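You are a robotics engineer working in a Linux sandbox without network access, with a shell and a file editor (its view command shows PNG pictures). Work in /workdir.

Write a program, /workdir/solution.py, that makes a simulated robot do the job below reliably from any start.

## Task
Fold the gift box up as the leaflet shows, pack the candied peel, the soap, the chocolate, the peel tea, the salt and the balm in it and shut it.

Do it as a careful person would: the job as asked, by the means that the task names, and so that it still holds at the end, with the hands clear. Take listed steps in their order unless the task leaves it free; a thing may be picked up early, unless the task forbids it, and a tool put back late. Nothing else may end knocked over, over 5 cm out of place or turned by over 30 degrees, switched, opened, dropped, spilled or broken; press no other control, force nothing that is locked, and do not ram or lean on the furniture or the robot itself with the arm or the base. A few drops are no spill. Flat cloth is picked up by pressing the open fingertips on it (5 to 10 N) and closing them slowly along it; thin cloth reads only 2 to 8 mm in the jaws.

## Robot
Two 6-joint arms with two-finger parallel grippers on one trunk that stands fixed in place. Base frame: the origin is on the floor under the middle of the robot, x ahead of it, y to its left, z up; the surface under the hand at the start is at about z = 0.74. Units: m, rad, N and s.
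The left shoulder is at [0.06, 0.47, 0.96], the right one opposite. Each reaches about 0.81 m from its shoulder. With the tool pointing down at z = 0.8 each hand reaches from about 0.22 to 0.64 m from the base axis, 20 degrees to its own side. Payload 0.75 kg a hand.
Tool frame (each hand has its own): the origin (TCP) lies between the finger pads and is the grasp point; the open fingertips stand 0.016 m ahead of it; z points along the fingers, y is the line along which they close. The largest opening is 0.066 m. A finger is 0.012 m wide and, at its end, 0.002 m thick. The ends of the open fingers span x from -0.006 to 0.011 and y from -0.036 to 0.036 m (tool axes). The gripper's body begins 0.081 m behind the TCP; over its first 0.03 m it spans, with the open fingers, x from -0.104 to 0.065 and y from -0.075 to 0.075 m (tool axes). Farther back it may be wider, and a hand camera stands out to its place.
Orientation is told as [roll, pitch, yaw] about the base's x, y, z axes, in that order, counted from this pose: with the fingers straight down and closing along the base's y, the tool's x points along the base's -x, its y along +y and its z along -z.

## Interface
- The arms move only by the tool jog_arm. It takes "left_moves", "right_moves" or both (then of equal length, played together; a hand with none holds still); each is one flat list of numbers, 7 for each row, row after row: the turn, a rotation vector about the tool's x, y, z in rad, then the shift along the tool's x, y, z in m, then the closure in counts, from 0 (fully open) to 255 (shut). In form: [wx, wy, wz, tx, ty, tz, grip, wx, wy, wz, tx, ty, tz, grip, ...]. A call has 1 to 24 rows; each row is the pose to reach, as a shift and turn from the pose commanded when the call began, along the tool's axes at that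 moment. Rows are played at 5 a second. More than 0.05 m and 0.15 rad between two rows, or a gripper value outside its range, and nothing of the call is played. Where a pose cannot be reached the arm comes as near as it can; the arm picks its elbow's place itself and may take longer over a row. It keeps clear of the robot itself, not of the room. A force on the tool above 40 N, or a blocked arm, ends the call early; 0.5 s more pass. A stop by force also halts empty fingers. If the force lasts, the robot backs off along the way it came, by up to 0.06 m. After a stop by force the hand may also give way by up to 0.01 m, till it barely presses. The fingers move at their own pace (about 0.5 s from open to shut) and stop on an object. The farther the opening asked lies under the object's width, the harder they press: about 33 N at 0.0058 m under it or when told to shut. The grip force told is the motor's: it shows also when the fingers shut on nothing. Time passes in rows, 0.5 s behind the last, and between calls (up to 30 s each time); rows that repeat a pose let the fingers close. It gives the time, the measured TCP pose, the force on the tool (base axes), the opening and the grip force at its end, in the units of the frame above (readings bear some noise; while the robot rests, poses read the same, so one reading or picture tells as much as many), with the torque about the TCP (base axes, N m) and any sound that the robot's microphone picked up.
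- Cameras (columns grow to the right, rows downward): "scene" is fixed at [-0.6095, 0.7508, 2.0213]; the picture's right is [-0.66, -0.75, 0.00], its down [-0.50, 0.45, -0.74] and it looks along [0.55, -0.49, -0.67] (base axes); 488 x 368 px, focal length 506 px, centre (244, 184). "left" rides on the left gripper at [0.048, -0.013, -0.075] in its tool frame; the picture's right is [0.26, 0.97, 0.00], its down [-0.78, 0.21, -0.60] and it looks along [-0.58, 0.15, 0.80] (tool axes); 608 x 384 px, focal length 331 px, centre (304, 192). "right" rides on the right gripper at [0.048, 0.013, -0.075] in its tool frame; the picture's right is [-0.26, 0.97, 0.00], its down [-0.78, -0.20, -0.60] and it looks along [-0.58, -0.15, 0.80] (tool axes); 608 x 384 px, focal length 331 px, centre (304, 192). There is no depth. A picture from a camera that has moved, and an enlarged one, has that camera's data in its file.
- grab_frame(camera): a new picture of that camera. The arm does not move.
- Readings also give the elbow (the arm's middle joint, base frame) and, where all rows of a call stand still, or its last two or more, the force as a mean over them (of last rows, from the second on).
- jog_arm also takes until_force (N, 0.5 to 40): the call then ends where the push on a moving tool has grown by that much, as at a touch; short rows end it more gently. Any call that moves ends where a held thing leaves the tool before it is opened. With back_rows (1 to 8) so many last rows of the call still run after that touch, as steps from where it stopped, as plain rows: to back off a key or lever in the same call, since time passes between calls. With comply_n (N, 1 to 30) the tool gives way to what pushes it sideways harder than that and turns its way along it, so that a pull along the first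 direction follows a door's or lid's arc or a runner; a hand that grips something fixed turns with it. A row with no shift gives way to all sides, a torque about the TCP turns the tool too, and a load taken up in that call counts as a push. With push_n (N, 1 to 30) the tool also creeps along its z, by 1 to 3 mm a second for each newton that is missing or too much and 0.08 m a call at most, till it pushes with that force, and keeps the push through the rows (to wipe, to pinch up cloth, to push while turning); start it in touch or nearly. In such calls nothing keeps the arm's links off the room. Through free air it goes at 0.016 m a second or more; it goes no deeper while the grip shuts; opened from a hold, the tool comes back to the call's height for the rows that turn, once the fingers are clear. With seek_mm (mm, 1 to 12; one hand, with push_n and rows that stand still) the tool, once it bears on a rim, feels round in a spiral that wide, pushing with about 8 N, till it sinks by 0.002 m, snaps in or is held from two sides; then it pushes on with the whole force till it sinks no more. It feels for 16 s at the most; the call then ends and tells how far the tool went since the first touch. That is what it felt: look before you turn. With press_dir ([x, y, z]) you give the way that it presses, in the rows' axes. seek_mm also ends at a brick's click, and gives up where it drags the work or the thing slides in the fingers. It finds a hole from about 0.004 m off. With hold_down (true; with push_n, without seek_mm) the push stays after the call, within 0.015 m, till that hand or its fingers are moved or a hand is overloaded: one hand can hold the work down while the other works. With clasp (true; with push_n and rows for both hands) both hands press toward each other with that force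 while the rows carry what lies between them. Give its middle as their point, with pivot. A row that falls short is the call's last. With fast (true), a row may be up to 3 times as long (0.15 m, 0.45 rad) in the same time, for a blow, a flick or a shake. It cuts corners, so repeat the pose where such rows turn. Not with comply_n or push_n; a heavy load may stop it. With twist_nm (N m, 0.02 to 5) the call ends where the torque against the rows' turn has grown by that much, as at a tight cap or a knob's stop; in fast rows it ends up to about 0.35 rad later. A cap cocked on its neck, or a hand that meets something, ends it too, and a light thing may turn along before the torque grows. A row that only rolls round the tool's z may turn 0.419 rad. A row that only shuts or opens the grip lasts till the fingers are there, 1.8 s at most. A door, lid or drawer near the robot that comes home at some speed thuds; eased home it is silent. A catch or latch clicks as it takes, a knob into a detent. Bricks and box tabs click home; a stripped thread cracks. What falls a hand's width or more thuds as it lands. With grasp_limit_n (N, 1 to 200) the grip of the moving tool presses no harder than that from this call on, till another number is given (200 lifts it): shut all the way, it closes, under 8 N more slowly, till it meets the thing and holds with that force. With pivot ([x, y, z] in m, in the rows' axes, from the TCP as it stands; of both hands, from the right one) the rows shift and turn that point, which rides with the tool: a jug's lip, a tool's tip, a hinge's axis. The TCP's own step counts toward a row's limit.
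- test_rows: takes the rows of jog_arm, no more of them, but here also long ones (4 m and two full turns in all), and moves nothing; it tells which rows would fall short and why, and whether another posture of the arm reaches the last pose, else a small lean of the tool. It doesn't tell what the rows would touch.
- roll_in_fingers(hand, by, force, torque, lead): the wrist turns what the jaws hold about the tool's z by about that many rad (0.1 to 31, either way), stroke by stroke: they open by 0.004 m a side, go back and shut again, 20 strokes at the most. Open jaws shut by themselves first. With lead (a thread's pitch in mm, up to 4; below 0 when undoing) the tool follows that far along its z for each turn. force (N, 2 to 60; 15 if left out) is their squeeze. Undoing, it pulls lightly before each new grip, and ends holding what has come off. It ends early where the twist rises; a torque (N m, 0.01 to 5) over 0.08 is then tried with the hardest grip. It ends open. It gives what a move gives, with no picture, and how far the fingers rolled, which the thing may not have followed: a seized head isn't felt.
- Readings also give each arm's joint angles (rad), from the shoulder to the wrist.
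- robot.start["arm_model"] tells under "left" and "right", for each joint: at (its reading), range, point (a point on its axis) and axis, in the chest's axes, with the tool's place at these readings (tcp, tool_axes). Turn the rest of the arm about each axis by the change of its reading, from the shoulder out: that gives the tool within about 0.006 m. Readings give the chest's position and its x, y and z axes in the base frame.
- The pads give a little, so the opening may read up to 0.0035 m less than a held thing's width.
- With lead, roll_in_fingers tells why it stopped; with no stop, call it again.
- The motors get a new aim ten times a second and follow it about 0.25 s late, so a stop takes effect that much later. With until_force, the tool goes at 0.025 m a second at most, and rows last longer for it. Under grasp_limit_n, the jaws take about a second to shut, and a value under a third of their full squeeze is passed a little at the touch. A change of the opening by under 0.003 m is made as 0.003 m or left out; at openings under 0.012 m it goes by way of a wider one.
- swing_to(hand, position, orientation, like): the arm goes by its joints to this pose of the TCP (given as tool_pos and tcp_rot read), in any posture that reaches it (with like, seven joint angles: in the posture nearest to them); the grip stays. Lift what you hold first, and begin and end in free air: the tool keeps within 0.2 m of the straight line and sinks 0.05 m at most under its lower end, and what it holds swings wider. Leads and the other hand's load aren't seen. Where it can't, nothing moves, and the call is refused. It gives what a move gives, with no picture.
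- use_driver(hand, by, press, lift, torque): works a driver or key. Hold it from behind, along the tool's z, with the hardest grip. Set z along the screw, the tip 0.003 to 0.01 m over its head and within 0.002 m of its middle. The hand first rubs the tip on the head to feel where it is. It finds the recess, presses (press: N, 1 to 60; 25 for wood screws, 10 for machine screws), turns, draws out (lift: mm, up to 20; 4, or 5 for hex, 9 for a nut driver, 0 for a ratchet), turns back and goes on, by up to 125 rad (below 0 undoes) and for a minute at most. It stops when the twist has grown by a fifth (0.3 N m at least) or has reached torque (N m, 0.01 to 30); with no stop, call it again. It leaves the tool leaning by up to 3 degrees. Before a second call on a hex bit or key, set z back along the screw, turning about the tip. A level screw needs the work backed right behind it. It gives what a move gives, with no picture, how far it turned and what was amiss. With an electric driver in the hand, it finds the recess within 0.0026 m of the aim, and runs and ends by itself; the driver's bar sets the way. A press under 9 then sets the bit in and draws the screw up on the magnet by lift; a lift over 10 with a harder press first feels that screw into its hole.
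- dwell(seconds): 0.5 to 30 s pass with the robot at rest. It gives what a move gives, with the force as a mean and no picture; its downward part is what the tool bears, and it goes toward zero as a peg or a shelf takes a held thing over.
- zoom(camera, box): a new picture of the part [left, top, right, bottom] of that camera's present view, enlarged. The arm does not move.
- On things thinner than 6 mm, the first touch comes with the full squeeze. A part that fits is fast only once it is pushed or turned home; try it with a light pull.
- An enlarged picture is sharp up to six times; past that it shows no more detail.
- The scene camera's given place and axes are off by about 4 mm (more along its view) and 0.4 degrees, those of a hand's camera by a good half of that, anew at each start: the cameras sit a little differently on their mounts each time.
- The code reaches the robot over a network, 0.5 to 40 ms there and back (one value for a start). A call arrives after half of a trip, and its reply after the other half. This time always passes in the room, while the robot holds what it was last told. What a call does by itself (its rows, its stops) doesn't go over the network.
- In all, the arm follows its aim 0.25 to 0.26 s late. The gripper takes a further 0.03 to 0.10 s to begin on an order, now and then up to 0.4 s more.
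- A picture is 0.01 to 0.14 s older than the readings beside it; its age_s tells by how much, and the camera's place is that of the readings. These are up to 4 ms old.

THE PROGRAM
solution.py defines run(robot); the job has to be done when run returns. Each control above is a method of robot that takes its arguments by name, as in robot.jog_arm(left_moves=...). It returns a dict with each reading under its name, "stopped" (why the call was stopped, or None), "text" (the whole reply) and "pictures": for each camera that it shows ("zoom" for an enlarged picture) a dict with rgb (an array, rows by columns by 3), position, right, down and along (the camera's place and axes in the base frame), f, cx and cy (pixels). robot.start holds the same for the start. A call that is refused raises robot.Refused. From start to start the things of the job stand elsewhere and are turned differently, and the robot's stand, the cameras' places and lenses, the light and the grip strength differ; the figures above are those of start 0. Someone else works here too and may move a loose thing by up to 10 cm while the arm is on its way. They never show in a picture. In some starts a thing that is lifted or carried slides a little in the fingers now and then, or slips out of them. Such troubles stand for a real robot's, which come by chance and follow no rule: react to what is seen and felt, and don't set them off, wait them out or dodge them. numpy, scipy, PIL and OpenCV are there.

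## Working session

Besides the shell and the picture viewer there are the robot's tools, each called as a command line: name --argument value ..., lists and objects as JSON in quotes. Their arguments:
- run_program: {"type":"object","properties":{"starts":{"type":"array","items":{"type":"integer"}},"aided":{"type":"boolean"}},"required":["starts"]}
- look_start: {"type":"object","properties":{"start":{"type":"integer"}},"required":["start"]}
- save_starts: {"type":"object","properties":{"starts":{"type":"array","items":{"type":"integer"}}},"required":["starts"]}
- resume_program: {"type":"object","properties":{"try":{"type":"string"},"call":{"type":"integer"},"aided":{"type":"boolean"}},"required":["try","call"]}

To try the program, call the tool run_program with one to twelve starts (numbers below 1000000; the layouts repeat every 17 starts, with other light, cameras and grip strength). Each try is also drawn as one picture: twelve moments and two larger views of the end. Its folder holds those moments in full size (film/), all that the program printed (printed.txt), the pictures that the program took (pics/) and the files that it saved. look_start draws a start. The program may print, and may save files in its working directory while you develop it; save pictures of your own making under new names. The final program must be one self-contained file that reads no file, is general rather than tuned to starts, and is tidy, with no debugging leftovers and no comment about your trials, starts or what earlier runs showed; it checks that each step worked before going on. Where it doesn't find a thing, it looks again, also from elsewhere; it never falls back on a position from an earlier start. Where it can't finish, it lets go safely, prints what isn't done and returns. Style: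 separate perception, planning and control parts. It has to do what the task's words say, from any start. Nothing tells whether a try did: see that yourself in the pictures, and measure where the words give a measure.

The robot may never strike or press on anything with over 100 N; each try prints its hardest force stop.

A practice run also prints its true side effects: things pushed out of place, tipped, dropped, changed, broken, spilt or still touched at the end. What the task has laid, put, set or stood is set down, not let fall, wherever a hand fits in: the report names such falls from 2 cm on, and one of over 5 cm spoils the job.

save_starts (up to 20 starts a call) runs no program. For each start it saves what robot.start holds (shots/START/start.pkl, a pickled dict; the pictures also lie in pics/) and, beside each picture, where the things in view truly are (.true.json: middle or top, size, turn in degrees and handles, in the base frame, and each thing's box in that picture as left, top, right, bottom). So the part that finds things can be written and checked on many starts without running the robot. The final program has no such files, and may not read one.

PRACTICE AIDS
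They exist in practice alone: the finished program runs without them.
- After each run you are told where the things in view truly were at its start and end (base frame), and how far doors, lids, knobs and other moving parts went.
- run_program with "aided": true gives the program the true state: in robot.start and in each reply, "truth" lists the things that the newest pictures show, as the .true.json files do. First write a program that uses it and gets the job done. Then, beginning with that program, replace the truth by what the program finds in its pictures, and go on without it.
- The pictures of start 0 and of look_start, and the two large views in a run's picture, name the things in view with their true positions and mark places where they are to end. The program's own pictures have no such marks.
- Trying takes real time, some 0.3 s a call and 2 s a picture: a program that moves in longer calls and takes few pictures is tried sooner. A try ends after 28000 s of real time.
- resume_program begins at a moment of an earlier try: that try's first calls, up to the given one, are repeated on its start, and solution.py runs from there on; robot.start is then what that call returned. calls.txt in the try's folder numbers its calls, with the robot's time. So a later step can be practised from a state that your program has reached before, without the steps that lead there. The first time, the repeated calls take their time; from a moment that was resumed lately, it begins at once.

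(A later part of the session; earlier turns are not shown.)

View /workdir/m.png

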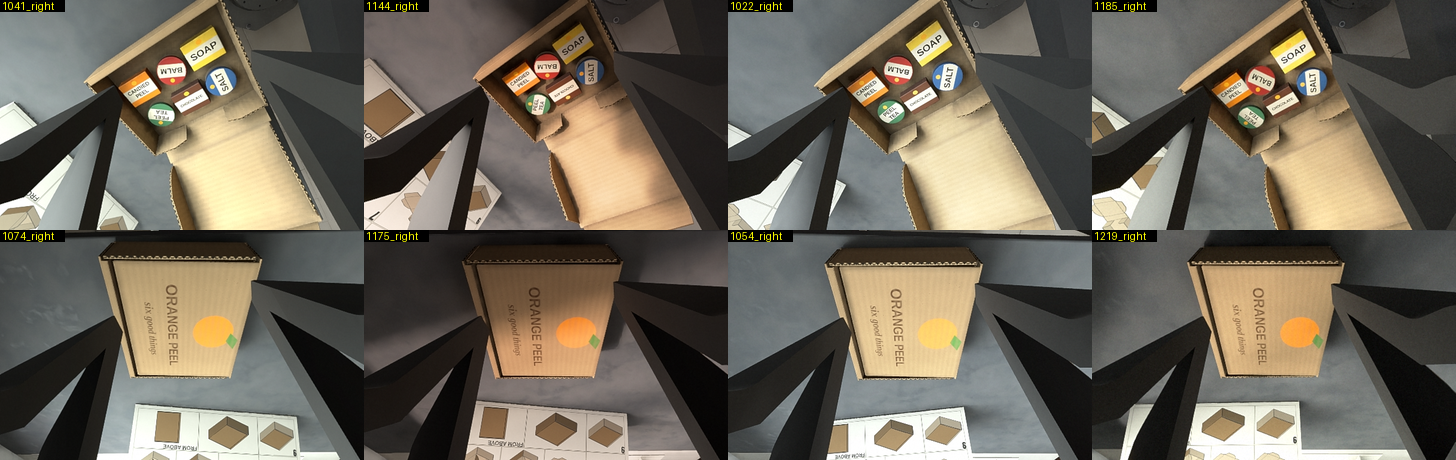

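```bash
cd /workdir && sed -n 1,40p solution.py; grep -nE '^\s*#' solution.py | grep -v '====' ; grep -niE 'note|debug|truth|open\(|pickle|trial|earlier|aided|print\(|sleep' solution.py; python3 -m pyflakes solution.py 2>&1 | head; cmp solution.py dev/final_v11.py && echo same
```

```text
"""Folds the gift box, packs the six gifts in it and shuts it."""

import re
from collections import namedtuple
from contextlib import contextmanager, suppress
from functools import cached_property
from itertools import product

import cv2
import numpy as np
from scipy.optimize import least_squares
from scipy.spatial.transform import Rotation

# ======================================================================
# Geometry
# ======================================================================

UP = np.array([0.0, 0.0, 1.0])
DOWN_POSE = np.diag([-1.0, 1.0, -1.0])
HANDS = ("left", "right")
OTHER = {"left": "right", "right": "left"}
TABLE, TABLE_EDGE = 0.74, 0.24
rad = np.radians


class Failed(Exception):
    """A step that went wrong; it may be tried again."""


def vec(*values):
    return np.array(values, float)


def unit(v):
    v = np.asarray(v, float)
    return v / np.linalg.norm(v)


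def apart(a, b):
    """The level distance between two points."""
15:# Geometry
90:# The robot's shape
226:# The box's shape: X across, Y from the front wall to the lid, origin in the floor's middle
253:# name: (parent, a point of the crease, its axis, outline)
363:# The gifts: each has a white label band across its coloured top
409:# Perception
935:# Control
1196:# Planning: the moves that the job is made of
1210:# Where along its crease a flat panel is taken, how deep it is, how far it is to stay folded, how far it may be bent,
1211:# how the hand sways along the crease, how hard it pins the card, and where the camera then looks.
1252:    # ---- getting about ----
1311:    # ---- looking ----
1363:    # ---- holding and shifting the box ----
1448:    # ---- folding a panel that lies flat, with one hand ----
1555:# Planning: the job, step by step
1598:    # ---- the sides and their ears ----
1677:    # ---- the front wall ----
1810:    # ---- the back wall and the lid ----
1880:    # ---- packing ----
2087:    # ---- shutting ----
2202:        print("The box is folded and shut." if job.missing else "The box is folded, packed and shut.")
2204:        print(f"Stopped because {why}. Not done: {', '.join(left)}.")
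2208:        print(f"Perhaps not done: packing the {name}, which was seen neither in the box nor on the table.")
python3.13: No module named pyflakes
same
```

run_program --starts '[452113,452114,452115,452116,452117,452118,452119,452120,452121,452122,452123,452124]' --aided false

```text
start 452113: the program ran to its end; ended at 1724 s after 1116 calls; force stops 0; side effects: none; picture: runs/131_start452113/film.png
truly, at the start (base frame, m): gift box middle [0.409, 0.053, 0.741], turned -34.0 degrees; candied peel middle [0.326, -0.24, 0.749], turned -54.0 degrees; gift box inside top [0.41, 0.054, 0.743], turned -34.0 degrees; soap middle [0.411, -0.225, 0.749], turned -84.0 degrees; chocolate middle [0.552, -0.191, 0.748], turned -80.0 degrees; peel tea middle [0.384, -0.332, 0.749], turned -71.0 degrees; salt middle [0.457, -0.362, 0.749], turned -79.0 degrees; balm middle [0.539, -0.351, 0.748], turned -91.0 degrees; gift box front wall middle [0.347, -0.038, 0.741], turned to -0.0 degrees (shut 90.0, open 0.0); gift box wall top middle [0.33, -0.063, 0.741], turned to -0.0 degrees (shut 90.0, open 0.0); gift box inner wall middle [0.313, -0.088, 0.741], turned to -0.0 degrees (shut 90.0, open 0.0); gift box left front ear middle [0.246, 0.033, 0.741], turned to -0.0 degrees (shut 90.0, open 0.0); gift box right front ear middle [0.451, -0.106, 0.741], turned to -0.0 degrees (shut 90.0, open 0.0); gift box left side middle [0.306, 0.122, 0.741], turned to 0.0 degrees (shut 90.0, open 0.0); gift box right side middle [0.511, -0.017, 0.741], turned to 0.0 degrees (shut 90.0, open 0.0); gift box back wall middle [0.47, 0.143, 0.741], turned to -0.0 degrees (shut 90.0, open 0.0)
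truly, at the end (base frame, m): gift box middle [0.356, -0.018, 0.741], turned -1.0 degrees; candied peel middle [0.414, -0.043, 0.752], turned 180.0 degrees; gift box inside top [0.356, -0.016, 0.743], turned -1.0 degrees; soap middle [0.302, -0.045, 0.752], turned -180.0 degrees; chocolate middle [0.359, 0.014, 0.751], turned 179.0 degrees; peel tea middle [0.417, 0.012, 0.752], turned -96.0 degrees; salt middle [0.304, 0.012, 0.752], turned -95.0 degrees; balm middle [0.358, -0.042, 0.751], turned -105.0 degrees; gift box wall top middle [0.354, -0.096, 0.797], turned to 87.6 degrees (shut 90.0, open 0.0); gift box front wall middle [0.354, -0.1, 0.769], turned to 89.5 degrees (shut 90.0, open 0.0); gift box inner wall middle [0.354, -0.093, 0.77], turned to 91.6 degrees (shut 90.0, open 0.0); gift box back wall middle [0.358, 0.065, 0.769], turned to 87.8 degrees (shut 90.0, open 0.0); gift box left back ear middle [0.29, 0.062, 0.769], turned to 89.6 degrees (shut 90.0, open 0.0); gift box right back ear middle [0.425, 0.059, 0.769], turned to 89.5 degrees (shut 90.0, open 0.0); gift box lid middle [0.356, -0.011, 0.794], turned to 93.8 degrees (shut 90.0, open 0.0); gift box left side middle [0.259, -0.016, 0.769], turned to 89.5 degrees (shut 90.0, open 0.0)
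truly, parts that move: gift box front wall turns from 90 (shut) to 0 (open) degrees: -0 at the start, -1.5 to 90.5 on the way, 89.5 at the end; gift box wall top turns from 90 (shut) to 0 (open) degrees: -0 at the start, -0.2 to 89.1 on the way, 87.6 at the end; gift box inner wall turns from 90 (shut) to 0 (open) degrees: -0 at the start, -0 to 130.1 on the way, 91.6 at the end; gift box left front ear turns from 90 (shut) to 0 (open) degrees: -0 at the start, -26.4 to 155.1 on the way, 89.6 at the end; gift box right front ear turns from 90 (shut) to 0 (open) degrees: -0 at the start, -36.9 to 152.2 on the way, 89.6 at the end; gift box left side turns from 90 (shut) to 0 (open) degrees: 0 at the start, 0 to 147.2 on the way, 89.5 at the end; gift box right side turns from 90 (shut) to 0 (open) degrees: 0 at the start, 0 to 150.4 on the way, 89.4 at the end; gift box back wall turns from 90 (shut) to 0 (open) degrees: -0 at the start, -0.6 to 90.5 on the way, 87.8 at the end
The box is folded, packed and shut.

start 452114: the program ran to its end; ended at 1671 s after 1042 calls; force stops 0; side effects: none; picture: runs/131_start452114/film.png
truly, at the start (base frame, m): gift box middle [0.45, 0.056, 0.741], turned -10.0 degrees; candied peel middle [0.372, -0.277, 0.749], turned -108.0 degrees; gift box inside top [0.45, 0.058, 0.743], turned -10.0 degrees; soap middle [0.462, -0.286, 0.749], turned -101.0 degrees; chocolate middle [0.545, -0.204, 0.748], turned -91.0 degrees; peel tea middle [0.298, -0.327, 0.749], turned -92.0 degrees; salt middle [0.442, -0.394, 0.749], turned -105.0 degrees; balm middle [0.617, -0.294, 0.748], turned -106.0 degrees; gift box left side middle [0.328, 0.077, 0.741], turned to 0.0 degrees (shut 90.0, open 0.0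); gift box left front ear middle [0.309, -0.028, 0.741], turned to -0.0 degrees (shut 90.0, open 0.0); gift box front wall middle [0.431, -0.052, 0.741], turned to -0.0 degrees (shut 90.0, open 0.0); gift box wall top middle [0.426, -0.082, 0.741], turned to -0.0 degrees (shut 90.0, open 0.0); gift box left back ear middle [0.347, 0.183, 0.741], turned to 0.0 degrees (shut 90.0, open 0.0); gift box inner wall middle [0.42, -0.112, 0.741], turned to -0.0 degrees (shut 90.0, open 0.0); gift box back wall middle [0.469, 0.164, 0.741], turned to -0.0 degrees (shut 90.0, open 0.0); gift box right side middle [0.572, 0.034, 0.741], turned to 0.0 degrees (shut 90.0, open 0.0)
truly, at the end (base frame, m): gift box middle [0.356, -0.029, 0.741], turned -1.0 degrees; candied peel middle [0.41, -0.057, 0.752], turned 179.0 degrees; gift box inside top [0.356, -0.028, 0.743], turned -1.0 degrees; soap middle [0.303, -0.055, 0.752], turned 180.0 degrees; chocolate middle [0.36, 0.006, 0.751], turned 179.0 degrees; peel tea middle [0.412, -0.001, 0.752], turned -64.0 degrees; salt middle [0.303, 0.001, 0.752], turned -116.0 degrees; balm middle [0.359, -0.054, 0.751], turned -155.0 degrees; gift box wall top middle [0.354, -0.108, 0.797], turned to 87.3 degrees (shut 90.0, open 0.0); gift box front wall middle [0.354, -0.111, 0.769], turned to 89.5 degrees (shut 90.0, open 0.0); gift box inner wall middle [0.355, -0.104, 0.77], turned to 91.9 degrees (shut 90.0, open 0.0); gift box lid flap middle [0.355, -0.1, 0.77], turned to 86.2 degrees (shut 90.0, open 0.0); gift box back wall middle [0.358, 0.053, 0.769], turned to 87.8 degrees (shut 90.0, open 0.0); gift box left back ear middle [0.29, 0.05, 0.769], turned to 89.6 degrees (shut 90.0, open 0.0); gift box lid middle [0.356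, -0.022, 0.795], turned to 93.6 degrees (shut 90.0, open 0.0); gift box right back ear middle [0.425, 0.048, 0.769], turned to 89.6 degrees (shut 90.0, open 0.0)
truly, parts that move: gift box left side turns from 90 (shut) to 0 (open) degrees: 0 at the start, 0 to 145.9 on the way, 89.5 at the end; gift box left front ear turns from 90 (shut) to 0 (open) degrees: -0 at the start, -22.5 to 156.1 on the way, 89.6 at the end; gift box front wall turns from 90 (shut) to 0 (open) degrees: -0 at the start, -3.1 to 90.6 on the way, 89.5 at the end; gift box wall top turns from 90 (shut) to 0 (open) degrees: -0 at the start, -0.4 to 88.8 on the way, 87.3 at the end; gift box left back ear turns from 90 (shut) to 0 (open) degrees: 0 at the start, -22.7 to 154.9 on the way, 89.6 at the end; gift box inner wall turns from 90 (shut) to 0 (open) degrees: -0 at the start, -0 to 131.9 on the way, 91.9 at the end; gift box back wall turns from 90 (shut) to 0 (open) degrees: -0 at the start, -0.5 to 90.5 on the way, 87.8 at the end; gift box right side turns from 90 (shut) to 0 (open) degrees: 0 at the start, 0 to 151.1 on the way, 89.1 at the end
The box is folded, packed and shut.

start 452115: the program ran to its end; ended at 1765 s after 1141 calls; force stops 0; side effects: none; picture: runs/131_start452115/film.png
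truly, at the start (base frame, m): gift box middle [0.389, 0.055, 0.741], turned 5.0 degrees; candied peel middle [0.307, -0.25, 0.749], turned -78.0 degrees; gift box inside top [0.389, 0.056, 0.743], turned 5.0 degrees; soap middle [0.458, -0.26, 0.749], turned -114.0 degrees; peel tea middle [0.346, -0.36, 0.749], turned -88.0 degrees; salt middle [0.421, -0.405, 0.749], turned -118.0 degrees; balm middle [0.502, -0.364, 0.748], turned -120.0 degrees; gift box front wall middle [0.398, -0.054, 0.741], turned to -0.0 degrees (shut 90.0, open 0.0); gift box wall top middle [0.401, -0.085, 0.741], turned to -0.0 degrees (shut 90.0, open 0.0); gift box left front ear middle [0.274, -0.063, 0.741], turned to -0.0 degrees (shut 90.0, open 0.0); gift box left side middle [0.265, 0.044, 0.741], turned to -0.0 degrees (shut 90.0, open 0.0); gift box inner wall middle [0.403, -0.115, 0.741], turned to -0.0 degrees (shut 90.0, open 0.0); gift box right front ear middle [0.521, -0.042, 0.741], turned to -0.0 degrees (shut 90.0, open 0.0); gift box right side middle [0.512, 0.065, 0.741], turned to 0.0 degrees (shut 90.0, open 0.0); gift box back wall middle [0.38, 0.163, 0.741], turned to -0.0 degrees (shut 90.0, open 0.0); gift box left back ear middle [0.256, 0.151, 0.741], turned to 0.0 degrees (shut 90.0, open 0.0)
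truly, at the end (base frame, m): gift box middle [0.363, -0.018, 0.741], turned -1.0 degrees; candied peel middle [0.421, -0.047, 0.752], turned -179.0 degrees; gift box inside top [0.363, -0.017, 0.743], turned -1.0 degrees; soap middle [0.308, -0.047, 0.752], turned -177.0 degrees; chocolate middle [0.365, 0.015, 0.751], turned 0.0 degrees; peel tea middle [0.418, 0.01, 0.752], turned -170.0 degrees; salt middle [0.308, 0.012, 0.752], turned -99.0 degrees; balm middle [0.368, -0.042, 0.751], turned -134.0 degrees; gift box wall top middle [0.363, -0.097, 0.797], turned to 87.9 degrees (shut 90.0, open 0.0); gift box front wall middle [0.363, -0.1, 0.769], turned to 89.5 degrees (shut 90.0, open 0.0); gift box inner wall middle [0.363, -0.093, 0.77], turned to 91.4 degrees (shut 90.0, open 0.0); gift box back wall middle [0.364, 0.064, 0.769], turned to 87.8 degrees (shut 90.0, open 0.0); gift box left back ear middle [0.297, 0.061, 0.769], turned to 89.6 degrees (shut 90.0, open 0.0); gift box right back ear middle [0.431, 0.059, 0.769], turned to 89.6 degrees (shut 90.0, open 0.0); gift box lid middle [0.363, -0.011, 0.794], turned to 94.2 degrees (shut 90.0, open 0.0); gift box left side middle [0.267, -0.018, 0.769], turned to 89.6 degrees (shut 90.0, open 0.0)
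truly, parts that move: gift box front wall turns from 90 (shut) to 0 (open) degrees: -0 at the start, -4.3 to 90.5 on the way, 89.5 at the end; gift box wall top turns from 90 (shut) to 0 (open) degrees: -0 at the start, -0.2 to 89.3 on the way, 87.9 at the end; gift box left front ear turns from 90 (shut) to 0 (open) degrees: -0 at the start, -26.2 to 155.4 on the way, 89.6 at the end; gift box left side turns from 90 (shut) to 0 (open) degrees: -0 at the start, -0 to 147.2 on the way, 89.6 at the end; gift box inner wall turns from 90 (shut) to 0 (open) degrees: -0 at the start, -0 to 134.1 on the way, 91.4 at the end; gift box right front ear turns from 90 (shut) to 0 (open) degrees: -0 at the start, -43.9 to 150.8 on the way, 89.6 at the end; gift box right side turns from 90 (shut) to 0 (open) degrees: 0 at the start, 0 to 152.1 on the way, 89.6 at the end; gift box back wall turns from 90 (shut) to 0 (open) degrees: -0 at the start, -1.1 to 90.5 on the way, 87.8 at the end
The box is folded, packed and shut.

start 452116: the program ran to its end; ended at 1667 s after 1009 calls; force stops 0; side effects: none; picture: runs/131_start452116/film.png
truly, at the start (base frame, m): gift box middle [0.421, 0.021, 0.741], turned 11.0 degrees; candied peel middle [0.346, -0.233, 0.749], turned -97.0 degrees; gift box inside top [0.421, 0.022, 0.743], turned 11.0 degrees; soap middle [0.449, -0.249, 0.749], turned -114.0 degrees; chocolate middle [0.554, -0.25, 0.748], turned -62.0 degrees; peel tea middle [0.351, -0.367, 0.749], turned -64.0 degrees; salt middle [0.451, -0.364, 0.749], turned -63.0 degrees; balm middle [0.546, -0.335, 0.748], turned -86.0 degrees; gift box left side middle [0.299, -0.003, 0.741], turned to 0.0 degrees (shut 90.0, open 0.0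); gift box left front ear middle [0.32, -0.109, 0.741], turned to -0.0 degrees (shut 90.0, open 0.0); gift box left back ear middle [0.279, 0.103, 0.741], turned to 0.0 degrees (shut 90.0, open 0.0); gift box front wall middle [0.442, -0.087, 0.741], turned to -0.0 degrees (shut 90.0, open 0.0); gift box wall top middle [0.448, -0.117, 0.741], turned to -0.0 degrees (shut 90.0, open 0.0); gift box back wall middle [0.4, 0.128, 0.741], turned to -0.0 degrees (shut 90.0, open 0.0); gift box inner wall middle [0.453, -0.147, 0.741], turned to -0.0 degrees (shut 90.0, open 0.0); gift box left lid wing middle [0.269, 0.212, 0.741], turned to 0.0 degrees (shut 90.0, open 0.0)
truly, at the end (base frame, m): gift box middle [0.359, -0.028, 0.741], turned -1.0 degrees; candied peel middle [0.414, -0.055, 0.752], turned -180.0 degrees; gift box inside top [0.359, -0.026, 0.743], turned -1.0 degrees; soap middle [0.303, -0.055, 0.752], turned 180.0 degrees; chocolate middle [0.359, 0.002, 0.751], turned -1.0 degrees; peel tea middle [0.415, 0.003, 0.752], turned -55.0 degrees; salt middle [0.305, 0.002, 0.752], turned -79.0 degrees; balm middle [0.361, -0.054, 0.751], turned -133.0 degrees; gift box wall top middle [0.357, -0.107, 0.797], turned to 87.5 degrees (shut 90.0, open 0.0); gift box front wall middle [0.357, -0.11, 0.769], turned to 89.5 degrees (shut 90.0, open 0.0); gift box inner wall middle [0.357, -0.103, 0.77], turned to 91.7 degrees (shut 90.0, open 0.0); gift box lid flap middle [0.357, -0.098, 0.769], turned to 86.1 degrees (shut 90.0, open 0.0); gift box back wall middle [0.36, 0.055, 0.769], turned to 87.8 degrees (shut 90.0, open 0.0); gift box left back ear middle [0.293, 0.052, 0.769], turned to 89.6 degrees (shut 90.0, open 0.0); gift box right back ear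 middle [0.428, 0.049, 0.769], turned to 89.6 degrees (shut 90.0, open 0.0); gift box lid middle [0.359, -0.021, 0.794], turned to 93.7 degrees (shut 90.0, open 0.0)
truly, parts that move: gift box left side turns from 90 (shut) to 0 (open) degrees: 0 at the start, 0 to 148 on the way, 89.5 at the end; gift box left front ear turns from 90 (shut) to 0 (open) degrees: -0 at the start, -27.8 to 155.1 on the way, 89.6 at the end; gift box left back ear turns from 90 (shut) to 0 (open) degrees: 0 at the start, -27.8 to 154.6 on the way, 89.6 at the end; gift box front wall turns from 90 (shut) to 0 (open) degrees: -0 at the start, -3.4 to 90.5 on the way, 89.5 at the end; gift box wall top turns from 90 (shut) to 0 (open) degrees: -0 at the start, -0.1 to 89 on the way, 87.5 at the end; gift box back wall turns from 90 (shut) to 0 (open) degrees: -0 at the start, -0.9 to 90.5 on the way, 87.8 at the end; gift box inner wall turns from 90 (shut) to 0 (open) degrees: -0 at the start, -0 to 130.5 on the way, 91.7 at the end; gift box left lid wing turns from 90 (shut) to 0 (open) degrees: 0 at the start, 0 to 151.6 on the way, 88.7 at the end
The box is folded, packed and shut.

start 452117: the program ran to its end; ended at 1695 s after 1081 calls; force stops 0; side effects: none; picture: runs/131_start452117/film.png
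truly, at the start (base frame, m): gift box middle [0.44, 0.025, 0.741], turned -17.0 degrees; candied peel middle [0.309, -0.199, 0.749], turned -111.0 degrees; gift box inside top [0.44, 0.027, 0.743], turned -17.0 degrees; soap middle [0.463, -0.271, 0.749], turned -102.0 degrees; chocolate middle [0.562, -0.198, 0.748], turned -105.0 degrees; peel tea middle [0.315, -0.298, 0.749], turned -112.0 degrees; salt middle [0.437, -0.386, 0.749], turned -81.0 degrees; balm middle [0.535, -0.369, 0.748], turned -60.0 degrees; gift box left side middle [0.321, 0.061, 0.741], turned to 0.0 degrees (shut 90.0, open 0.0); gift box left front ear middle [0.29, -0.042, 0.741], turned to -0.0 degrees (shut 90.0, open 0.0); gift box front wall middle [0.409, -0.079, 0.741], turned to -0.0 degrees (shut 90.0, open 0.0); gift box wall top middle [0.4, -0.109, 0.741], turned to -0.0 degrees (shut 90.0, open 0.0); gift box left back ear middle [0.352, 0.164, 0.741], turned to 0.0 degrees (shut 90.0, open 0.0); gift box inner wall middle [0.391, -0.138, 0.741], turned to -0.0 degrees (shut 90.0, open 0.0); gift box back wall middle [0.471, 0.13, 0.741], turned to -0.0 degrees (shut 90.0, open 0.0); gift box right side middle [0.559, -0.01, 0.741], turned to 0.0 degrees (shut 90.0, open 0.0)
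truly, at the end (base frame, m): gift box middle [0.363, -0.022, 0.741], turned 0.0 degrees; candied peel middle [0.422, -0.048, 0.752], turned -178.0 degrees; gift box inside top [0.363, -0.021, 0.743], turned 0.0 degrees; soap middle [0.307, -0.05, 0.752], turned -179.0 degrees; chocolate middle [0.363, 0.009, 0.751], turned -179.0 degrees; peel tea middle [0.42, 0.005, 0.752], turned -86.0 degrees; salt middle [0.307, 0.005, 0.752], turned -94.0 degrees; balm middle [0.366, -0.046, 0.751], turned -70.0 degrees; gift box wall top middle [0.364, -0.101, 0.797], turned to 88.3 degrees (shut 90.0, open 0.0); gift box front wall middle [0.364, -0.104, 0.769], turned to 89.5 degrees (shut 90.0, open 0.0); gift box inner wall middle [0.364, -0.097, 0.77], turned to 91.0 degrees (shut 90.0, open 0.0); gift box back wall middle [0.363, 0.06, 0.769], turned to 87.8 degrees (shut 90.0, open 0.0); gift box left back ear middle [0.295, 0.056, 0.769], turned to 89.6 degrees (shut 90.0, open 0.0); gift box right back ear middle [0.43, 0.057, 0.769], turned to 89.6 degrees (shut 90.0, open 0.0); gift box lid middle [0.363, -0.015, 0.794], turned to 94.1 degrees (shut 90.0, open 0.0); gift box left side middle [0.266, -0.023, 0.769], turned to 89.6 degrees (shut 90.0, open 0.0)
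truly, parts that move: gift box left side turns from 90 (shut) to 0 (open) degrees: 0 at the start, 0 to 145.9 on the way, 89.6 at the end; gift box left front ear turns from 90 (shut) to 0 (open) degrees: -0 at the start, -22.7 to 154.9 on the way, 89.6 at the end; gift box front wall turns from 90 (shut) to 0 (open) degrees: -0 at the start, -4.1 to 90.5 on the way, 89.5 at the end; gift box wall top turns from 90 (shut) to 0 (open) degrees: -0 at the start, -0.2 to 89.8 on the way, 88.3 at the end; gift box left back ear turns from 90 (shut) to 0 (open) degrees: 0 at the start, -23 to 155.4 on the way, 89.6 at the end; gift box inner wall turns from 90 (shut) to 0 (open) degrees: -0 at the start, -0 to 130.1 on the way, 91 at the end; gift box back wall turns from 90 (shut) to 0 (open) degrees: -0 at the start, -0.5 to 90.5 on the way, 87.8 at the end; gift box right side turns from 90 (shut) to 0 (open) degrees: 0 at the start, 0 to 150.5 on the way, 89.2 at the end
The box is folded, packed and shut.

start 452118: the program ran to its end; ended at 1828 s after 1171 calls; force stops 0; side effects: none; picture: runs/131_start452118/film.png
truly, at the start (base frame, m): gift box middle [0.419, 0.076, 0.741], turned -19.0 degrees; candied peel middle [0.336, -0.234, 0.749], turned -115.0 degrees; gift box inside top [0.42, 0.078, 0.743], turned -19.0 degrees; soap middle [0.477, -0.219, 0.749], turned -124.0 degrees; chocolate middle [0.555, -0.181, 0.748], turned -68.0 degrees; peel tea middle [0.368, -0.338, 0.749], turned -103.0 degrees; salt middle [0.475, -0.369, 0.749], turned -107.0 degrees; balm middle [0.556, -0.395, 0.748], turned -84.0 degrees; gift box front wall middle [0.384, -0.027, 0.741], turned to -0.0 degrees (shut 90.0, open 0.0);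 gift box wall top middle [0.374, -0.056, 0.741], turned to -0.0 degrees (shut 90.0, open 0.0); gift box inner wall middle [0.364, -0.085, 0.741], turned to -0.0 degrees (shut 90.0, open 0.0); gift box left front ear middle [0.267, 0.015, 0.741], turned to -0.0 degrees (shut 90.0, open 0.0); gift box left side middle [0.302, 0.117, 0.741], turned to 0.0 degrees (shut 90.0, open 0.0); gift box right front ear middle [0.501, -0.066, 0.741], turned to -0.0 degrees (shut 90.0, open 0.0); gift box right side middle [0.537, 0.036, 0.741], turned to 0.0 degrees (shut 90.0, open 0.0); gift box back wall middle [0.455, 0.18, 0.741], turned to -0.0 degrees (shut 90.0, open 0.0)
truly, at the end (base frame, m): gift box middle [0.359, -0.025, 0.741], turned 0.0 degrees; candied peel middle [0.417, -0.052, 0.752], turned -179.0 degrees; gift box inside top [0.359, -0.024, 0.743], turned 0.0 degrees; soap middle [0.302, -0.053, 0.752], turned -180.0 degrees; chocolate middle [0.362, 0.008, 0.751], turned 1.0 degrees; peel tea middle [0.416, 0.005, 0.752], turned -96.0 degrees; salt middle [0.303, 0.004, 0.752], turned -115.0 degrees; gift box wall top middle [0.359, -0.104, 0.797], turned to 88.2 degrees (shut 90.0, open 0.0); gift box front wall middle [0.359, -0.107, 0.769], turned to 89.5 degrees (shut 90.0, open 0.0); gift box inner wall middle [0.359, -0.1, 0.77], turned to 91.0 degrees (shut 90.0, open 0.0); gift box back wall middle [0.359, 0.057, 0.769], turned to 87.8 degrees (shut 90.0, open 0.0); gift box left back ear middle [0.291, 0.053, 0.769], turned to 89.7 degrees (shut 90.0, open 0.0); gift box right back ear middle [0.426, 0.053, 0.769], turned to 89.6 degrees (shut 90.0, open 0.0); gift box lid middle [0.359, -0.018, 0.794], turned to 94.3 degrees (shut 90.0, open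 0.0); gift box left side middle [0.262, -0.025, 0.769], turned to 89.6 degrees (shut 90.0, open 0.0); gift box right side middle [0.455, -0.025, 0.769], turned to 89.6 degrees (shut 90.0, open 0.0)
truly, parts that move: gift box front wall turns from 90 (shut) to 0 (open) degrees: -0 at the start, -3.6 to 90.5 on the way, 89.5 at the end; gift box wall top turns from 90 (shut) to 0 (open) degrees: -0 at the start, -0.4 to 89.7 on the way, 88.2 at the end; gift box inner wall turns from 90 (shut) to 0 (open) degrees: -0 at the start, -0.1 to 133.3 on the way, 91 at the end; gift box left front ear turns from 90 (shut) to 0 (open) degrees: -0 at the start, -24 to 155.9 on the way, 89.6 at the end; gift box left side turns from 90 (shut) to 0 (open) degrees: 0 at the start, 0 to 146.5 on the way, 89.6 at the end; gift box right front ear turns from 90 (shut) to 0 (open) degrees: -0 at the start, -37.4 to 150.7 on the way, 89.6 at the end; gift box right side turns from 90 (shut) to 0 (open) degrees: 0 at the start, 0 to 150.5 on the way, 89.6 at the end; gift box back wall turns from 90 (shut) to 0 (open) degrees: -0 at the start, -1 to 90.5 on the way, 87.8 at the end
The box is folded, packed and shut.

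start 452119: the program ran to its end; ended at 1689 s after 1070 calls; force stops 0; side effects: none; picture: runs/131_start452119/film.png
truly, at the start (base frame, m): gift box middle [0.423, 0.055, 0.741], turned 22.0 degrees; candied peel middle [0.307, -0.187, 0.749], turned -95.0 degrees; gift box inside top [0.422, 0.057, 0.743], turned 22.0 degrees; soap middle [0.443, -0.245, 0.749], turned -67.0 degrees; peel tea middle [0.327, -0.365, 0.749], turned -91.0 degrees; salt middle [0.472, -0.333, 0.749], turned -110.0 degrees; balm middle [0.607, -0.383, 0.748], turned -98.0 degrees; gift box left side middle [0.307, 0.009, 0.741], turned to 0.0 degrees (shut 90.0, open 0.0); gift box left front ear middle [0.347, -0.091, 0.741], turned to -0.0 degrees (shut 90.0, open 0.0); gift box left back ear middle [0.268, 0.109, 0.741], turned to 0.0 degrees (shut 90.0, open 0.0); gift box front wall middle [0.463, -0.046, 0.741], turned to -0.0 degrees (shut 90.0, open 0.0); gift box back wall middle [0.382, 0.157, 0.741], turned to -0.0 degrees (shut 90.0, open 0.0); gift box wall top middle [0.474, -0.075, 0.741], turned to -0.0 degrees (shut 90.0, open 0.0); gift box inner wall middle [0.486, -0.103, 0.741], turned to -0.0 degrees (shut 90.0, open 0.0); gift box right side middle [0.538, 0.101, 0.741], turned to 0.0 degrees (shut 90.0, open 0.0); gift box left lid wing middle [0.237, 0.214, 0.741], turned to 0.0 degrees (shut 90.0, open 0.0)
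truly, at the end (base frame, m): gift box middle [0.359, -0.022, 0.741], turned 1.0 degrees; candied peel middle [0.419, -0.045, 0.752], turned -179.0 degrees; gift box inside top [0.359, -0.02, 0.743], turned 1.0 degrees; soap middle [0.306, -0.049, 0.752], turned -179.0 degrees; chocolate middle [0.357, 0.01, 0.751], turned -178.0 degrees; peel tea middle [0.417, 0.011, 0.752], turned -172.0 degrees; salt middle [0.302, 0.009, 0.752], turned -127.0 degrees; gift box wall top middle [0.36, -0.1, 0.797], turned to 88.1 degrees (shut 90.0, open 0.0); gift box front wall middle [0.36, -0.104, 0.769], turned to 89.5 degrees (shut 90.0, open 0.0); gift box inner wall middle [0.36, -0.096, 0.77], turned to 91.2 degrees (shut 90.0, open 0.0); gift box back wall middle [0.357, 0.061, 0.769], turned to 87.8 degrees (shut 90.0, open 0.0); gift box left back ear middle [0.29, 0.056, 0.769], turned to 89.5 degrees (shut 90.0, open 0.0); gift box right back ear middle [0.425, 0.058, 0.769], turned to 89.5 degrees (shut 90.0, open 0.0); gift box lid middle [0.359, -0.015, 0.794], turned to 93.7 degrees (shut 90.0, open 0.0); gift box left side middle [0.262, -0.023, 0.769], turned to 89.9 degrees (shut 90.0, open 0.0); gift box right lid wing middle [0.45, -0.016, 0.773], turned to 91.3 degrees (shut 90.0, open 0.0)
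truly, parts that move: gift box left side turns from 90 (shut) to 0 (open) degrees: 0 at the start, 0 to 148.6 on the way, 89.9 at the end; gift box left front ear turns from 90 (shut) to 0 (open) degrees: -0 at the start, -29.6 to 154.5 on the way, 89.6 at the end; gift box left back ear turns from 90 (shut) to 0 (open) degrees: 0 at the start, -30 to 154.8 on the way, 89.5 at the end; gift box front wall turns from 90 (shut) to 0 (open) degrees: -0 at the start, -1.9 to 90.5 on the way, 89.5 at the end; gift box back wall turns from 90 (shut) to 0 (open) degrees: -0 at the start, -0.3 to 90.5 on the way, 87.8 at the end; gift box wall top turns from 90 (shut) to 0 (open) degrees: -0 at the start, -0.2 to 89.6 on the way, 88.1 at the end; gift box inner wall turns from 90 (shut) to 0 (open) degrees: -0 at the start, -0 to 134.2 on the way, 91.2 at the end; gift box right side turns from 90 (shut) to 0 (open) degrees: 0 at the start, 0 to 150.4 on the way, 90 at the end
The box is folded, packed and shut.

start 452120: the program ran to its end; ended at 1736 s after 1087 calls; force stops 0; side effects: none; picture: runs/131_start452120/film.png
truly, at the start (base frame, m): gift box middle [0.437, 0.055, 0.741], turned -17.0 degrees; candied peel middle [0.417, -0.326, 0.749], turned -83.0 degrees; gift box inside top [0.437, 0.056, 0.743], turned -17.0 degrees; soap middle [0.416, -0.241, 0.749], turned -87.0 degrees; chocolate middle [0.527, -0.213, 0.748], turned -124.0 degrees; peel tea middle [0.304, -0.327, 0.749], turned -110.0 degrees; salt middle [0.482, -0.343, 0.749], turned -89.0 degrees; balm middle [0.474, -0.428, 0.748], turned -95.0 degrees; gift box left front ear middle [0.286, -0.011, 0.741], turned to -0.0 degrees (shut 90.0, open 0.0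); gift box wall top middle [0.395, -0.079, 0.741], turned to -0.0 degrees (shut 90.0, open 0.0); gift box front wall middle [0.404, -0.049, 0.741], turned to -0.0 degrees (shut 90.0, open 0.0); gift box inner wall middle [0.386, -0.108, 0.741], turned to -0.0 degrees (shut 90.0, open 0.0); gift box left side middle [0.318, 0.092, 0.741], turned to 0.0 degrees (shut 90.0, open 0.0); gift box left back ear middle [0.351, 0.195, 0.741], turned to 0.0 degrees (shut 90.0, open 0.0); gift box right front ear middle [0.523, -0.085, 0.741], turned to -0.0 degrees (shut 90.0, open 0.0); gift box back wall middle [0.469, 0.159, 0.741], turned to -0.0 degrees (shut 90.0, open 0.0)
truly, at the end (base frame, m): gift box middle [0.358, -0.018, 0.741], turned 0.0 degrees; candied peel middle [0.415, -0.045, 0.752], turned -179.0 degrees; gift box inside top [0.358, -0.016, 0.743], turned 0.0 degrees; soap middle [0.302, -0.047, 0.752], turned -177.0 degrees; chocolate middle [0.356, 0.014, 0.751], turned 180.0 degrees; peel tea middle [0.418, 0.012, 0.752], turned -81.0 degrees; salt middle [0.302, 0.011, 0.752], turned -104.0 degrees; balm middle [0.361, -0.043, 0.751], turned -100.0 degrees; gift box wall top middle [0.358, -0.096, 0.797], turned to 89.1 degrees (shut 90.0, open 0.0); gift box front wall middle [0.358, -0.1, 0.769], turned to 89.5 degrees (shut 90.0, open 0.0); gift box inner wall middle [0.358, -0.093, 0.77], turned to 90.1 degrees (shut 90.0, open 0.0); gift box back wall middle [0.358, 0.065, 0.769], turned to 87.8 degrees (shut 90.0, open 0.0); gift box left back ear middle [0.291, 0.061, 0.769], turned to 89.6 degrees (shut 90.0, open 0.0); gift box right back ear middle [0.426, 0.06, 0.769], turned to 89.6 degrees (shut 90.0, open 0.0); gift box lid middle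 [0.358, -0.011, 0.794], turned to 94.1 degrees (shut 90.0, open 0.0); gift box left side middle [0.261, -0.018, 0.769], turned to 89.6 degrees (shut 90.0, open 0.0)
truly, parts that move: gift box left front ear turns from 90 (shut) to 0 (open) degrees: -0 at the start, -25.9 to 154.8 on the way, 89.6 at the end; gift box wall top turns from 90 (shut) to 0 (open) degrees: -0 at the start, -0.2 to 90.5 on the way, 89.1 at the end; gift box front wall turns from 90 (shut) to 0 (open) degrees: -0 at the start, -1.9 to 90.5 on the way, 89.5 at the end; gift box inner wall turns from 90 (shut) to 0 (open) degrees: -0 at the start, -0 to 133.2 on the way, 90.1 at the end; gift box left side turns from 90 (shut) to 0 (open) degrees: 0 at the start, 0 to 147 on the way, 89.6 at the end; gift box left back ear turns from 90 (shut) to 0 (open) degrees: 0 at the start, -26.2 to 155.3 on the way, 89.6 at the end; gift box right front ear turns from 90 (shut) to 0 (open) degrees: -0 at the start, -39.6 to 152.2 on the way, 89.6 at the end; gift box back wall turns from 90 (shut) to 0 (open) degrees: -0 at the start, -0.4 to 90.4 on the way, 87.8 at the end
The box is folded, packed and shut.

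start 452121: the program ran to its end; ended at 1756 s after 1096 calls; force stops 0; side effects: none; picture: runs/131_start452121/film.png
truly, at the start (base frame, m): gift box middle [0.462, 0.044, 0.741], turned 3.0 degrees; candied peel middle [0.327, -0.249, 0.749], turned -100.0 degrees; gift box inside top [0.462, 0.046, 0.743], turned 3.0 degrees; soap middle [0.422, -0.281, 0.749], turned -116.0 degrees; chocolate middle [0.522, -0.21, 0.748], turned -70.0 degrees; salt middle [0.478, -0.36, 0.749], turned -120.0 degrees; balm middle [0.564, -0.335, 0.748], turned -72.0 degrees; gift box left side middle [0.338, 0.039, 0.741], turned to 0.0 degrees (shut 90.0, open 0.0); gift box left front ear middle [0.343, -0.069, 0.741], turned to -0.0 degrees (shut 90.0, open 0.0); gift box left back ear middle [0.333, 0.146, 0.741], turned to 0.0 degrees (shut 90.0, open 0.0); gift box front wall middle [0.467, -0.065, 0.741], turned to -0.0 degrees (shut 90.0, open 0.0); gift box back wall middle [0.457, 0.154, 0.741], turned to -0.0 degrees (shut 90.0, open 0.0); gift box wall top middle [0.468, -0.096, 0.741], turned to -0.0 degrees (shut 90.0, open 0.0); gift box inner wall middle [0.47, -0.126, 0.741], turned to -0.0 degrees (shut 90.0, open 0.0); gift box left lid wing middle [0.339, 0.256, 0.741], turned to 0.0 degrees (shut 90.0, open 0.0); gift box right side middle [0.586, 0.05, 0.741], turned to 0.0 degrees (shut 90.0, open 0.0)
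truly, at the end (base frame, m): gift box middle [0.356, -0.018, 0.741], turned 0.0 degrees; candied peel middle [0.412, -0.043, 0.752], turned -180.0 degrees; gift box inside top [0.356, -0.016, 0.743], turned 0.0 degrees; soap middle [0.299, -0.043, 0.752], turned 180.0 degrees; chocolate middle [0.356, 0.014, 0.751], turned 180.0 degrees; peel tea middle [0.413, 0.013, 0.752], turned -19.0 degrees; salt middle [0.305, 0.013, 0.752], turned -135.0 degrees; balm middle [0.355, -0.041, 0.751], turned -117.0 degrees; gift box wall top middle [0.356, -0.096, 0.796], turned to 91.9 degrees (shut 90.0, open 0.0); gift box front wall middle [0.356, -0.1, 0.769], turned to 89.5 degrees (shut 90.0, open 0.0); gift box inner wall middle [0.356, -0.093, 0.769], turned to 87.3 degrees (shut 90.0, open 0.0); gift box lid flap middle [0.356, -0.088, 0.769], turned to 86.1 degrees (shut 90.0, open 0.0); gift box back wall middle [0.357, 0.065, 0.769], turned to 87.8 degrees (shut 90.0, open 0.0); gift box left back ear middle [0.29, 0.061, 0.769], turned to 89.5 degrees (shut 90.0, open 0.0); gift box right back ear middle [0.424, 0.06, 0.769], turned to 89.5 degrees (shut 90.0, open 0.0); gift box lid middle [0.357, -0.011, 0.794], turned to 93.7 degrees (shut 90.0, open 0.0)
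truly, parts that move: gift box left side turns from 90 (shut) to 0 (open) degrees: 0 at the start, 0 to 148.2 on the way, 89.5 at the end; gift box left front ear turns from 90 (shut) to 0 (open) degrees: -0 at the start, -27.8 to 155.4 on the way, 89.6 at the end; gift box left back ear turns from 90 (shut) to 0 (open) degrees: 0 at the start, -28.1 to 155 on the way, 89.5 at the end; gift box front wall turns from 90 (shut) to 0 (open) degrees: -0 at the start, -1.1 to 90.5 on the way, 89.5 at the end; gift box back wall turns from 90 (shut) to 0 (open) degrees: -0 at the start, -0.3 to 90.5 on the way, 87.8 at the end; gift box wall top turns from 90 (shut) to 0 (open) degrees: -0 at the start, -0.4 to 93.8 on the way, 91.9 at the end; gift box inner wall turns from 90 (shut) to 0 (open) degrees: -0 at the start, -0 to 129.5 on the way, 87.3 at the end; gift box left lid wing turns from 90 (shut) to 0 (open) degrees: 0 at the start, 0 to 158.7 on the way, 93.2 at the end
The box is folded, packed and shut.

start 452122: the program ran to its end; ended at 1648 s after 1043 calls; force stops 0; side effects: none; picture: runs/131_start452122/film.png
truly, at the start (base frame, m): gift box middle [0.458, 0.067, 0.741], turned 0.0 degrees; candied peel middle [0.298, -0.204, 0.749], turned -103.0 degrees; gift box inside top [0.458, 0.069, 0.743], turned 0.0 degrees; soap middle [0.438, -0.287, 0.749], turned -113.0 degrees; chocolate middle [0.573, -0.278, 0.748], turned -107.0 degrees; peel tea middle [0.328, -0.335, 0.749], turned -109.0 degrees; salt middle [0.45, -0.369, 0.749], turned -99.0 degrees; balm middle [0.543, -0.412, 0.748], turned -53.0 degrees; gift box left side middle [0.334, 0.068, 0.741], turned to 0.0 degrees (shut 90.0, open 0.0); gift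 box left front ear middle [0.333, -0.04, 0.741], turned to -0.0 degrees (shut 90.0, open 0.0); gift box left back ear middle [0.334, 0.175, 0.741], turned to 0.0 degrees (shut 90.0, open 0.0); gift box front wall middle [0.457, -0.042, 0.741], turned to -0.0 degrees (shut 90.0, open 0.0); gift box wall top middle [0.457, -0.073, 0.741], turned to -0.0 degrees (shut 90.0, open 0.0); gift box back wall middle [0.458, 0.176, 0.741], turned to -0.0 degrees (shut 90.0, open 0.0); gift box inner wall middle [0.457, -0.103, 0.741], turned to -0.0 degrees (shut 90.0, open 0.0); gift box right side middle [0.582, 0.067, 0.741], turned to 0.0 degrees (shut 90.0, open 0.0)
truly, at the end (base frame, m): gift box middle [0.368, -0.013, 0.741], turned 0.0 degrees; candied peel middle [0.427, -0.039, 0.752], turned -179.0 degrees; gift box inside top [0.368, -0.012, 0.743], turned 0.0 degrees; soap middle [0.317, -0.041, 0.752], turned -178.0 degrees; chocolate middle [0.369, 0.02, 0.751], turned -179.0 degrees; peel tea middle [0.426, 0.017, 0.752], turned -77.0 degrees; salt middle [0.312, 0.015, 0.752], turned -114.0 degrees; gift box wall top middle [0.368, -0.092, 0.797], turned to 89.5 degrees (shut 90.0, open 0.0); gift box front wall middle [0.368, -0.095, 0.769], turned to 89.5 degrees (shut 90.0, open 0.0); gift box inner wall middle [0.368, -0.088, 0.769], turned to 89.7 degrees (shut 90.0, open 0.0); gift box lid flap middle [0.368, -0.084, 0.769], turned to 85.9 degrees (shut 90.0, open 0.0); gift box back wall middle [0.368, 0.069, 0.769], turned to 87.8 degrees (shut 90.0, open 0.0); gift box left back ear middle [0.301, 0.065, 0.769], turned to 89.5 degrees (shut 90.0, open 0.0); gift box right back ear middle [0.435, 0.065, 0.769], turned to 89.5 degrees (shut 90.0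, open 0.0); gift box lid middle [0.368, -0.006, 0.794], turned to 93.9 degrees (shut 90.0, open 0.0); gift box left side middle [0.271, -0.014, 0.769], turned to 89.5 degrees (shut 90.0, open 0.0)
truly, parts that move: gift box left side turns from 90 (shut) to 0 (open) degrees: 0 at the start, 0 to 147.4 on the way, 89.5 at the end; gift box left front ear turns from 90 (shut) to 0 (open) degrees: -0 at the start, -27.1 to 154.6 on the way, 89.6 at the end; gift box left back ear turns from 90 (shut) to 0 (open) degrees: 0 at the start, -27.5 to 154.9 on the way, 89.5 at the end; gift box front wall turns from 90 (shut) to 0 (open) degrees: -0 at the start, -1.2 to 90.6 on the way, 89.5 at the end; gift box wall top turns from 90 (shut) to 0 (open) degrees: -0 at the start, -0.2 to 91 on the way, 89.5 at the end; gift box back wall turns from 90 (shut) to 0 (open) degrees: -0 at the start, -0.8 to 90.5 on the way, 87.8 at the end; gift box inner wall turns from 90 (shut) to 0 (open) degrees: -0 at the start, -0 to 134.5 on the way, 89.7 at the end; gift box right side turns from 90 (shut) to 0 (open) degrees: 0 at the start, 0 to 150.2 on the way, 89.3 at the end
The box is folded, packed and shut.

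start 452123: the program ran to its end; ended at 1808 s after 1169 calls; force stops 0; side effects: none; picture: runs/131_start452123/film.png
truly, at the start (base frame, m): gift box middle [0.42, 0.064, 0.741], turned 25.0 degrees; candied peel middle [0.322, -0.166, 0.749], turned -49.0 degrees; gift box inside top [0.419, 0.066, 0.743], turned 25.0 degrees; soap middle [0.422, -0.227, 0.749], turned -117.0 degrees; chocolate middle [0.535, -0.246, 0.748], turned -99.0 degrees; peel tea middle [0.304, -0.289, 0.749], turned -80.0 degrees; salt middle [0.431, -0.378, 0.749], turned -131.0 degrees; balm middle [0.665, -0.231, 0.748], turned -74.0 degrees; gift box left side middle [0.307, 0.013, 0.741], turned to 0.0 degrees (shut 90.0, open 0.0); gift box left front ear middle [0.352, -0.085, 0.741], turned to -0.0 degrees (shut 90.0, open 0.0); gift box left back ear middle [0.262, 0.11, 0.741], turned to 0.0 degrees (shut 90.0, open 0.0); gift box front wall middle [0.465, -0.035, 0.741], turned to -0.0 degrees (shut 90.0, open 0.0); gift box back wall middle [0.374, 0.164, 0.741], turned to -0.0 degrees (shut 90.0, open 0.0); gift box wall top middle [0.478, -0.063, 0.741], turned to -0.0 degrees (shut 90.0, open 0.0); gift box inner wall middle [0.491, -0.09, 0.741], turned to -0.0 degrees (shut 90.0, open 0.0); gift box right side middle [0.532, 0.116, 0.741], turned to 0.0 degrees (shut 90.0, open 0.0)
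truly, at the end (base frame, m): gift box middle [0.362, -0.019, 0.741], turned 0.0 degrees; candied peel middle [0.418, -0.045, 0.752], turned 179.0 degrees; gift box inside top [0.362, -0.018, 0.743], turned 0.0 degrees; soap middle [0.309, -0.047, 0.752], turned -179.0 degrees; chocolate middle [0.361, 0.011, 0.751], turned 179.0 degrees; peel tea middle [0.42, 0.012, 0.752], turned -58.0 degrees; salt middle [0.304, 0.009, 0.752], turned -145.0 degrees; balm middle [0.366, -0.043, 0.751], turned -59.0 degrees; gift box wall top middle [0.361, -0.098, 0.797], turned to 86.4 degrees (shut 90.0, open 0.0); gift box front wall middle [0.361, -0.101, 0.769], turned to 89.5 degrees (shut 90.0, open 0.0); gift box inner wall middle [0.361, -0.094, 0.77], turned to 92.9 degrees (shut 90.0, open 0.0); gift box lid flap middle [0.361, -0.09, 0.768], turned to 86.3 degrees (shut 90.0, open 0.0); gift box back wall middle [0.362, 0.063, 0.769], turned to 88.4 degrees (shut 90.0, open 0.0); gift box left back ear middle [0.295, 0.06, 0.769], turned to 89.5 degrees (shut 90.0, open 0.0); gift box right back ear middle [0.429, 0.059, 0.769], turned to 89.5 degrees (shut 90.0, open 0.0); gift box lid middle [0.362, -0.013, 0.794], turned to 93.6 degrees (shut 90.0, open 0.0)
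truly, parts that move: gift box left side turns from 90 (shut) to 0 (open) degrees: 0 at the start, 0 to 148.1 on the way, 89.5 at the end; gift box left front ear turns from 90 (shut) to 0 (open) degrees: -0 at the start, -27.8 to 155.4 on the way, 89.6 at the end; gift box left back ear turns from 90 (shut) to 0 (open) degrees: 0 at the start, -27.8 to 155.1 on the way, 89.5 at the end; gift box front wall turns from 90 (shut) to 0 (open) degrees: -0 at the start, -3.3 to 90.6 on the way, 89.5 at the end; gift box back wall turns from 90 (shut) to 0 (open) degrees: -0 at the start, -0.6 to 90.5 on the way, 88.4 at the end; gift box wall top turns from 90 (shut) to 0 (open) degrees: -0 at the start, -0.1 to 87.8 on the way, 86.4 at the end; gift box inner wall turns from 90 (shut) to 0 (open) degrees: -0 at the start, -0 to 134.6 on the way, 92.9 at the end; gift box right side turns from 90 (shut) to 0 (open) degrees: 0 at the start, 0 to 152.5 on the way, 89.1 at the end
The box is folded, packed and shut.

start 452124: the program ran to its end; ended at 1746 s after 1108 calls; force stops 0; side effects: none; picture: runs/131_start452124/film.png
truly, at the start (base frame, m): gift box middle [0.442, 0.071, 0.741], turned 15.0 degrees; candied peel middle [0.345, -0.164, 0.749], turned -108.0 degrees; gift box inside top [0.442, 0.073, 0.743], turned 15.0 degrees; soap middle [0.423, -0.224, 0.749], turned -83.0 degrees; chocolate middle [0.505, -0.253, 0.748], turned -48.0 degrees; peel tea middle [0.316, -0.251, 0.749], turned -110.0 degrees; salt middle [0.44, -0.331, 0.749], turned -97.0 degrees; balm middle [0.534, -0.349, 0.748], turned -82.0 degrees; gift box left side middle [0.322, 0.039, 0.741], turned to 0.0 degrees (shut 90.0, open 0.0); gift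 box left back ear middle [0.294, 0.143, 0.741], turned to 0.0 degrees (shut 90.0, open 0.0); gift box left front ear middle [0.35, -0.065, 0.741], turned to -0.0 degrees (shut 90.0, open 0.0); gift box back wall middle [0.414, 0.177, 0.741], turned to -0.0 degrees (shut 90.0, open 0.0); gift box front wall middle [0.471, -0.034, 0.741], turned to -0.0 degrees (shut 90.0, open 0.0); gift box wall top middle [0.479, -0.064, 0.741], turned to -0.0 degrees (shut 90.0, open 0.0); gift box inner wall middle [0.486, -0.094, 0.741], turned to -0.0 degrees (shut 90.0, open 0.0); gift box left lid wing middle [0.277, 0.251, 0.741], turned to 0.0 degrees (shut 90.0, open 0.0)
truly, at the end (base frame, m): gift box middle [0.36, -0.019, 0.741], turned 0.0 degrees; candied peel middle [0.416, -0.046, 0.752], turned -178.0 degrees; gift box inside top [0.36, -0.017, 0.743], turned 0.0 degrees; soap middle [0.302, -0.047, 0.752], turned -179.0 degrees; chocolate middle [0.359, 0.015, 0.751], turned 1.0 degrees; peel tea middle [0.421, 0.012, 0.752], turned -180.0 degrees; salt middle [0.302, 0.009, 0.752], turned -116.0 degrees; balm middle [0.363, -0.043, 0.751], turned -96.0 degrees; gift box wall top middle [0.36, -0.097, 0.797], turned to 88.1 degrees (shut 90.0, open 0.0); gift box front wall middle [0.36, -0.1, 0.769], turned to 89.5 degrees (shut 90.0, open 0.0); gift box inner wall middle [0.36, -0.093, 0.77], turned to 91.1 degrees (shut 90.0, open 0.0); gift box back wall middle [0.359, 0.064, 0.769], turned to 87.8 degrees (shut 90.0, open 0.0); gift box left back ear middle [0.292, 0.059, 0.769], turned to 89.6 degrees (shut 90.0, open 0.0); gift box right back ear middle [0.427, 0.06, 0.769], turned to 89.6 degrees (shut 90.0, open 0.0); gift box lid middle [0.36, -0.012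, 0.794], turned to 93.9 degrees (shut 90.0, open 0.0); gift box left side middle [0.263, -0.019, 0.769], turned to 89.5 degrees (shut 90.0, open 0.0)
truly, parts that move: gift box left side turns from 90 (shut) to 0 (open) degrees: 0 at the start, 0 to 147.8 on the way, 89.5 at the end; gift box left back ear turns from 90 (shut) to 0 (open) degrees: 0 at the start, -27.8 to 155.3 on the way, 89.6 at the end; gift box left front ear turns from 90 (shut) to 0 (open) degrees: -0 at the start, -27.8 to 155.5 on the way, 89.6 at the end; gift box back wall turns from 90 (shut) to 0 (open) degrees: -0 at the start, -1.2 to 90.5 on the way, 87.8 at the end; gift box front wall turns from 90 (shut) to 0 (open) degrees: -0 at the start, -3.8 to 90.6 on the way, 89.5 at the end; gift box wall top turns from 90 (shut) to 0 (open) degrees: -0 at the start, -0.3 to 89.5 on the way, 88.1 at the end; gift box inner wall turns from 90 (shut) to 0 (open) degrees: -0 at the start, -0 to 130.8 on the way, 91.1 at the end; gift box left lid wing turns from 90 (shut) to 0 (open) degrees: 0 at the start, 0 to 157.7 on the way, 92.5 at the end
The box is folded, packed and shut.
```

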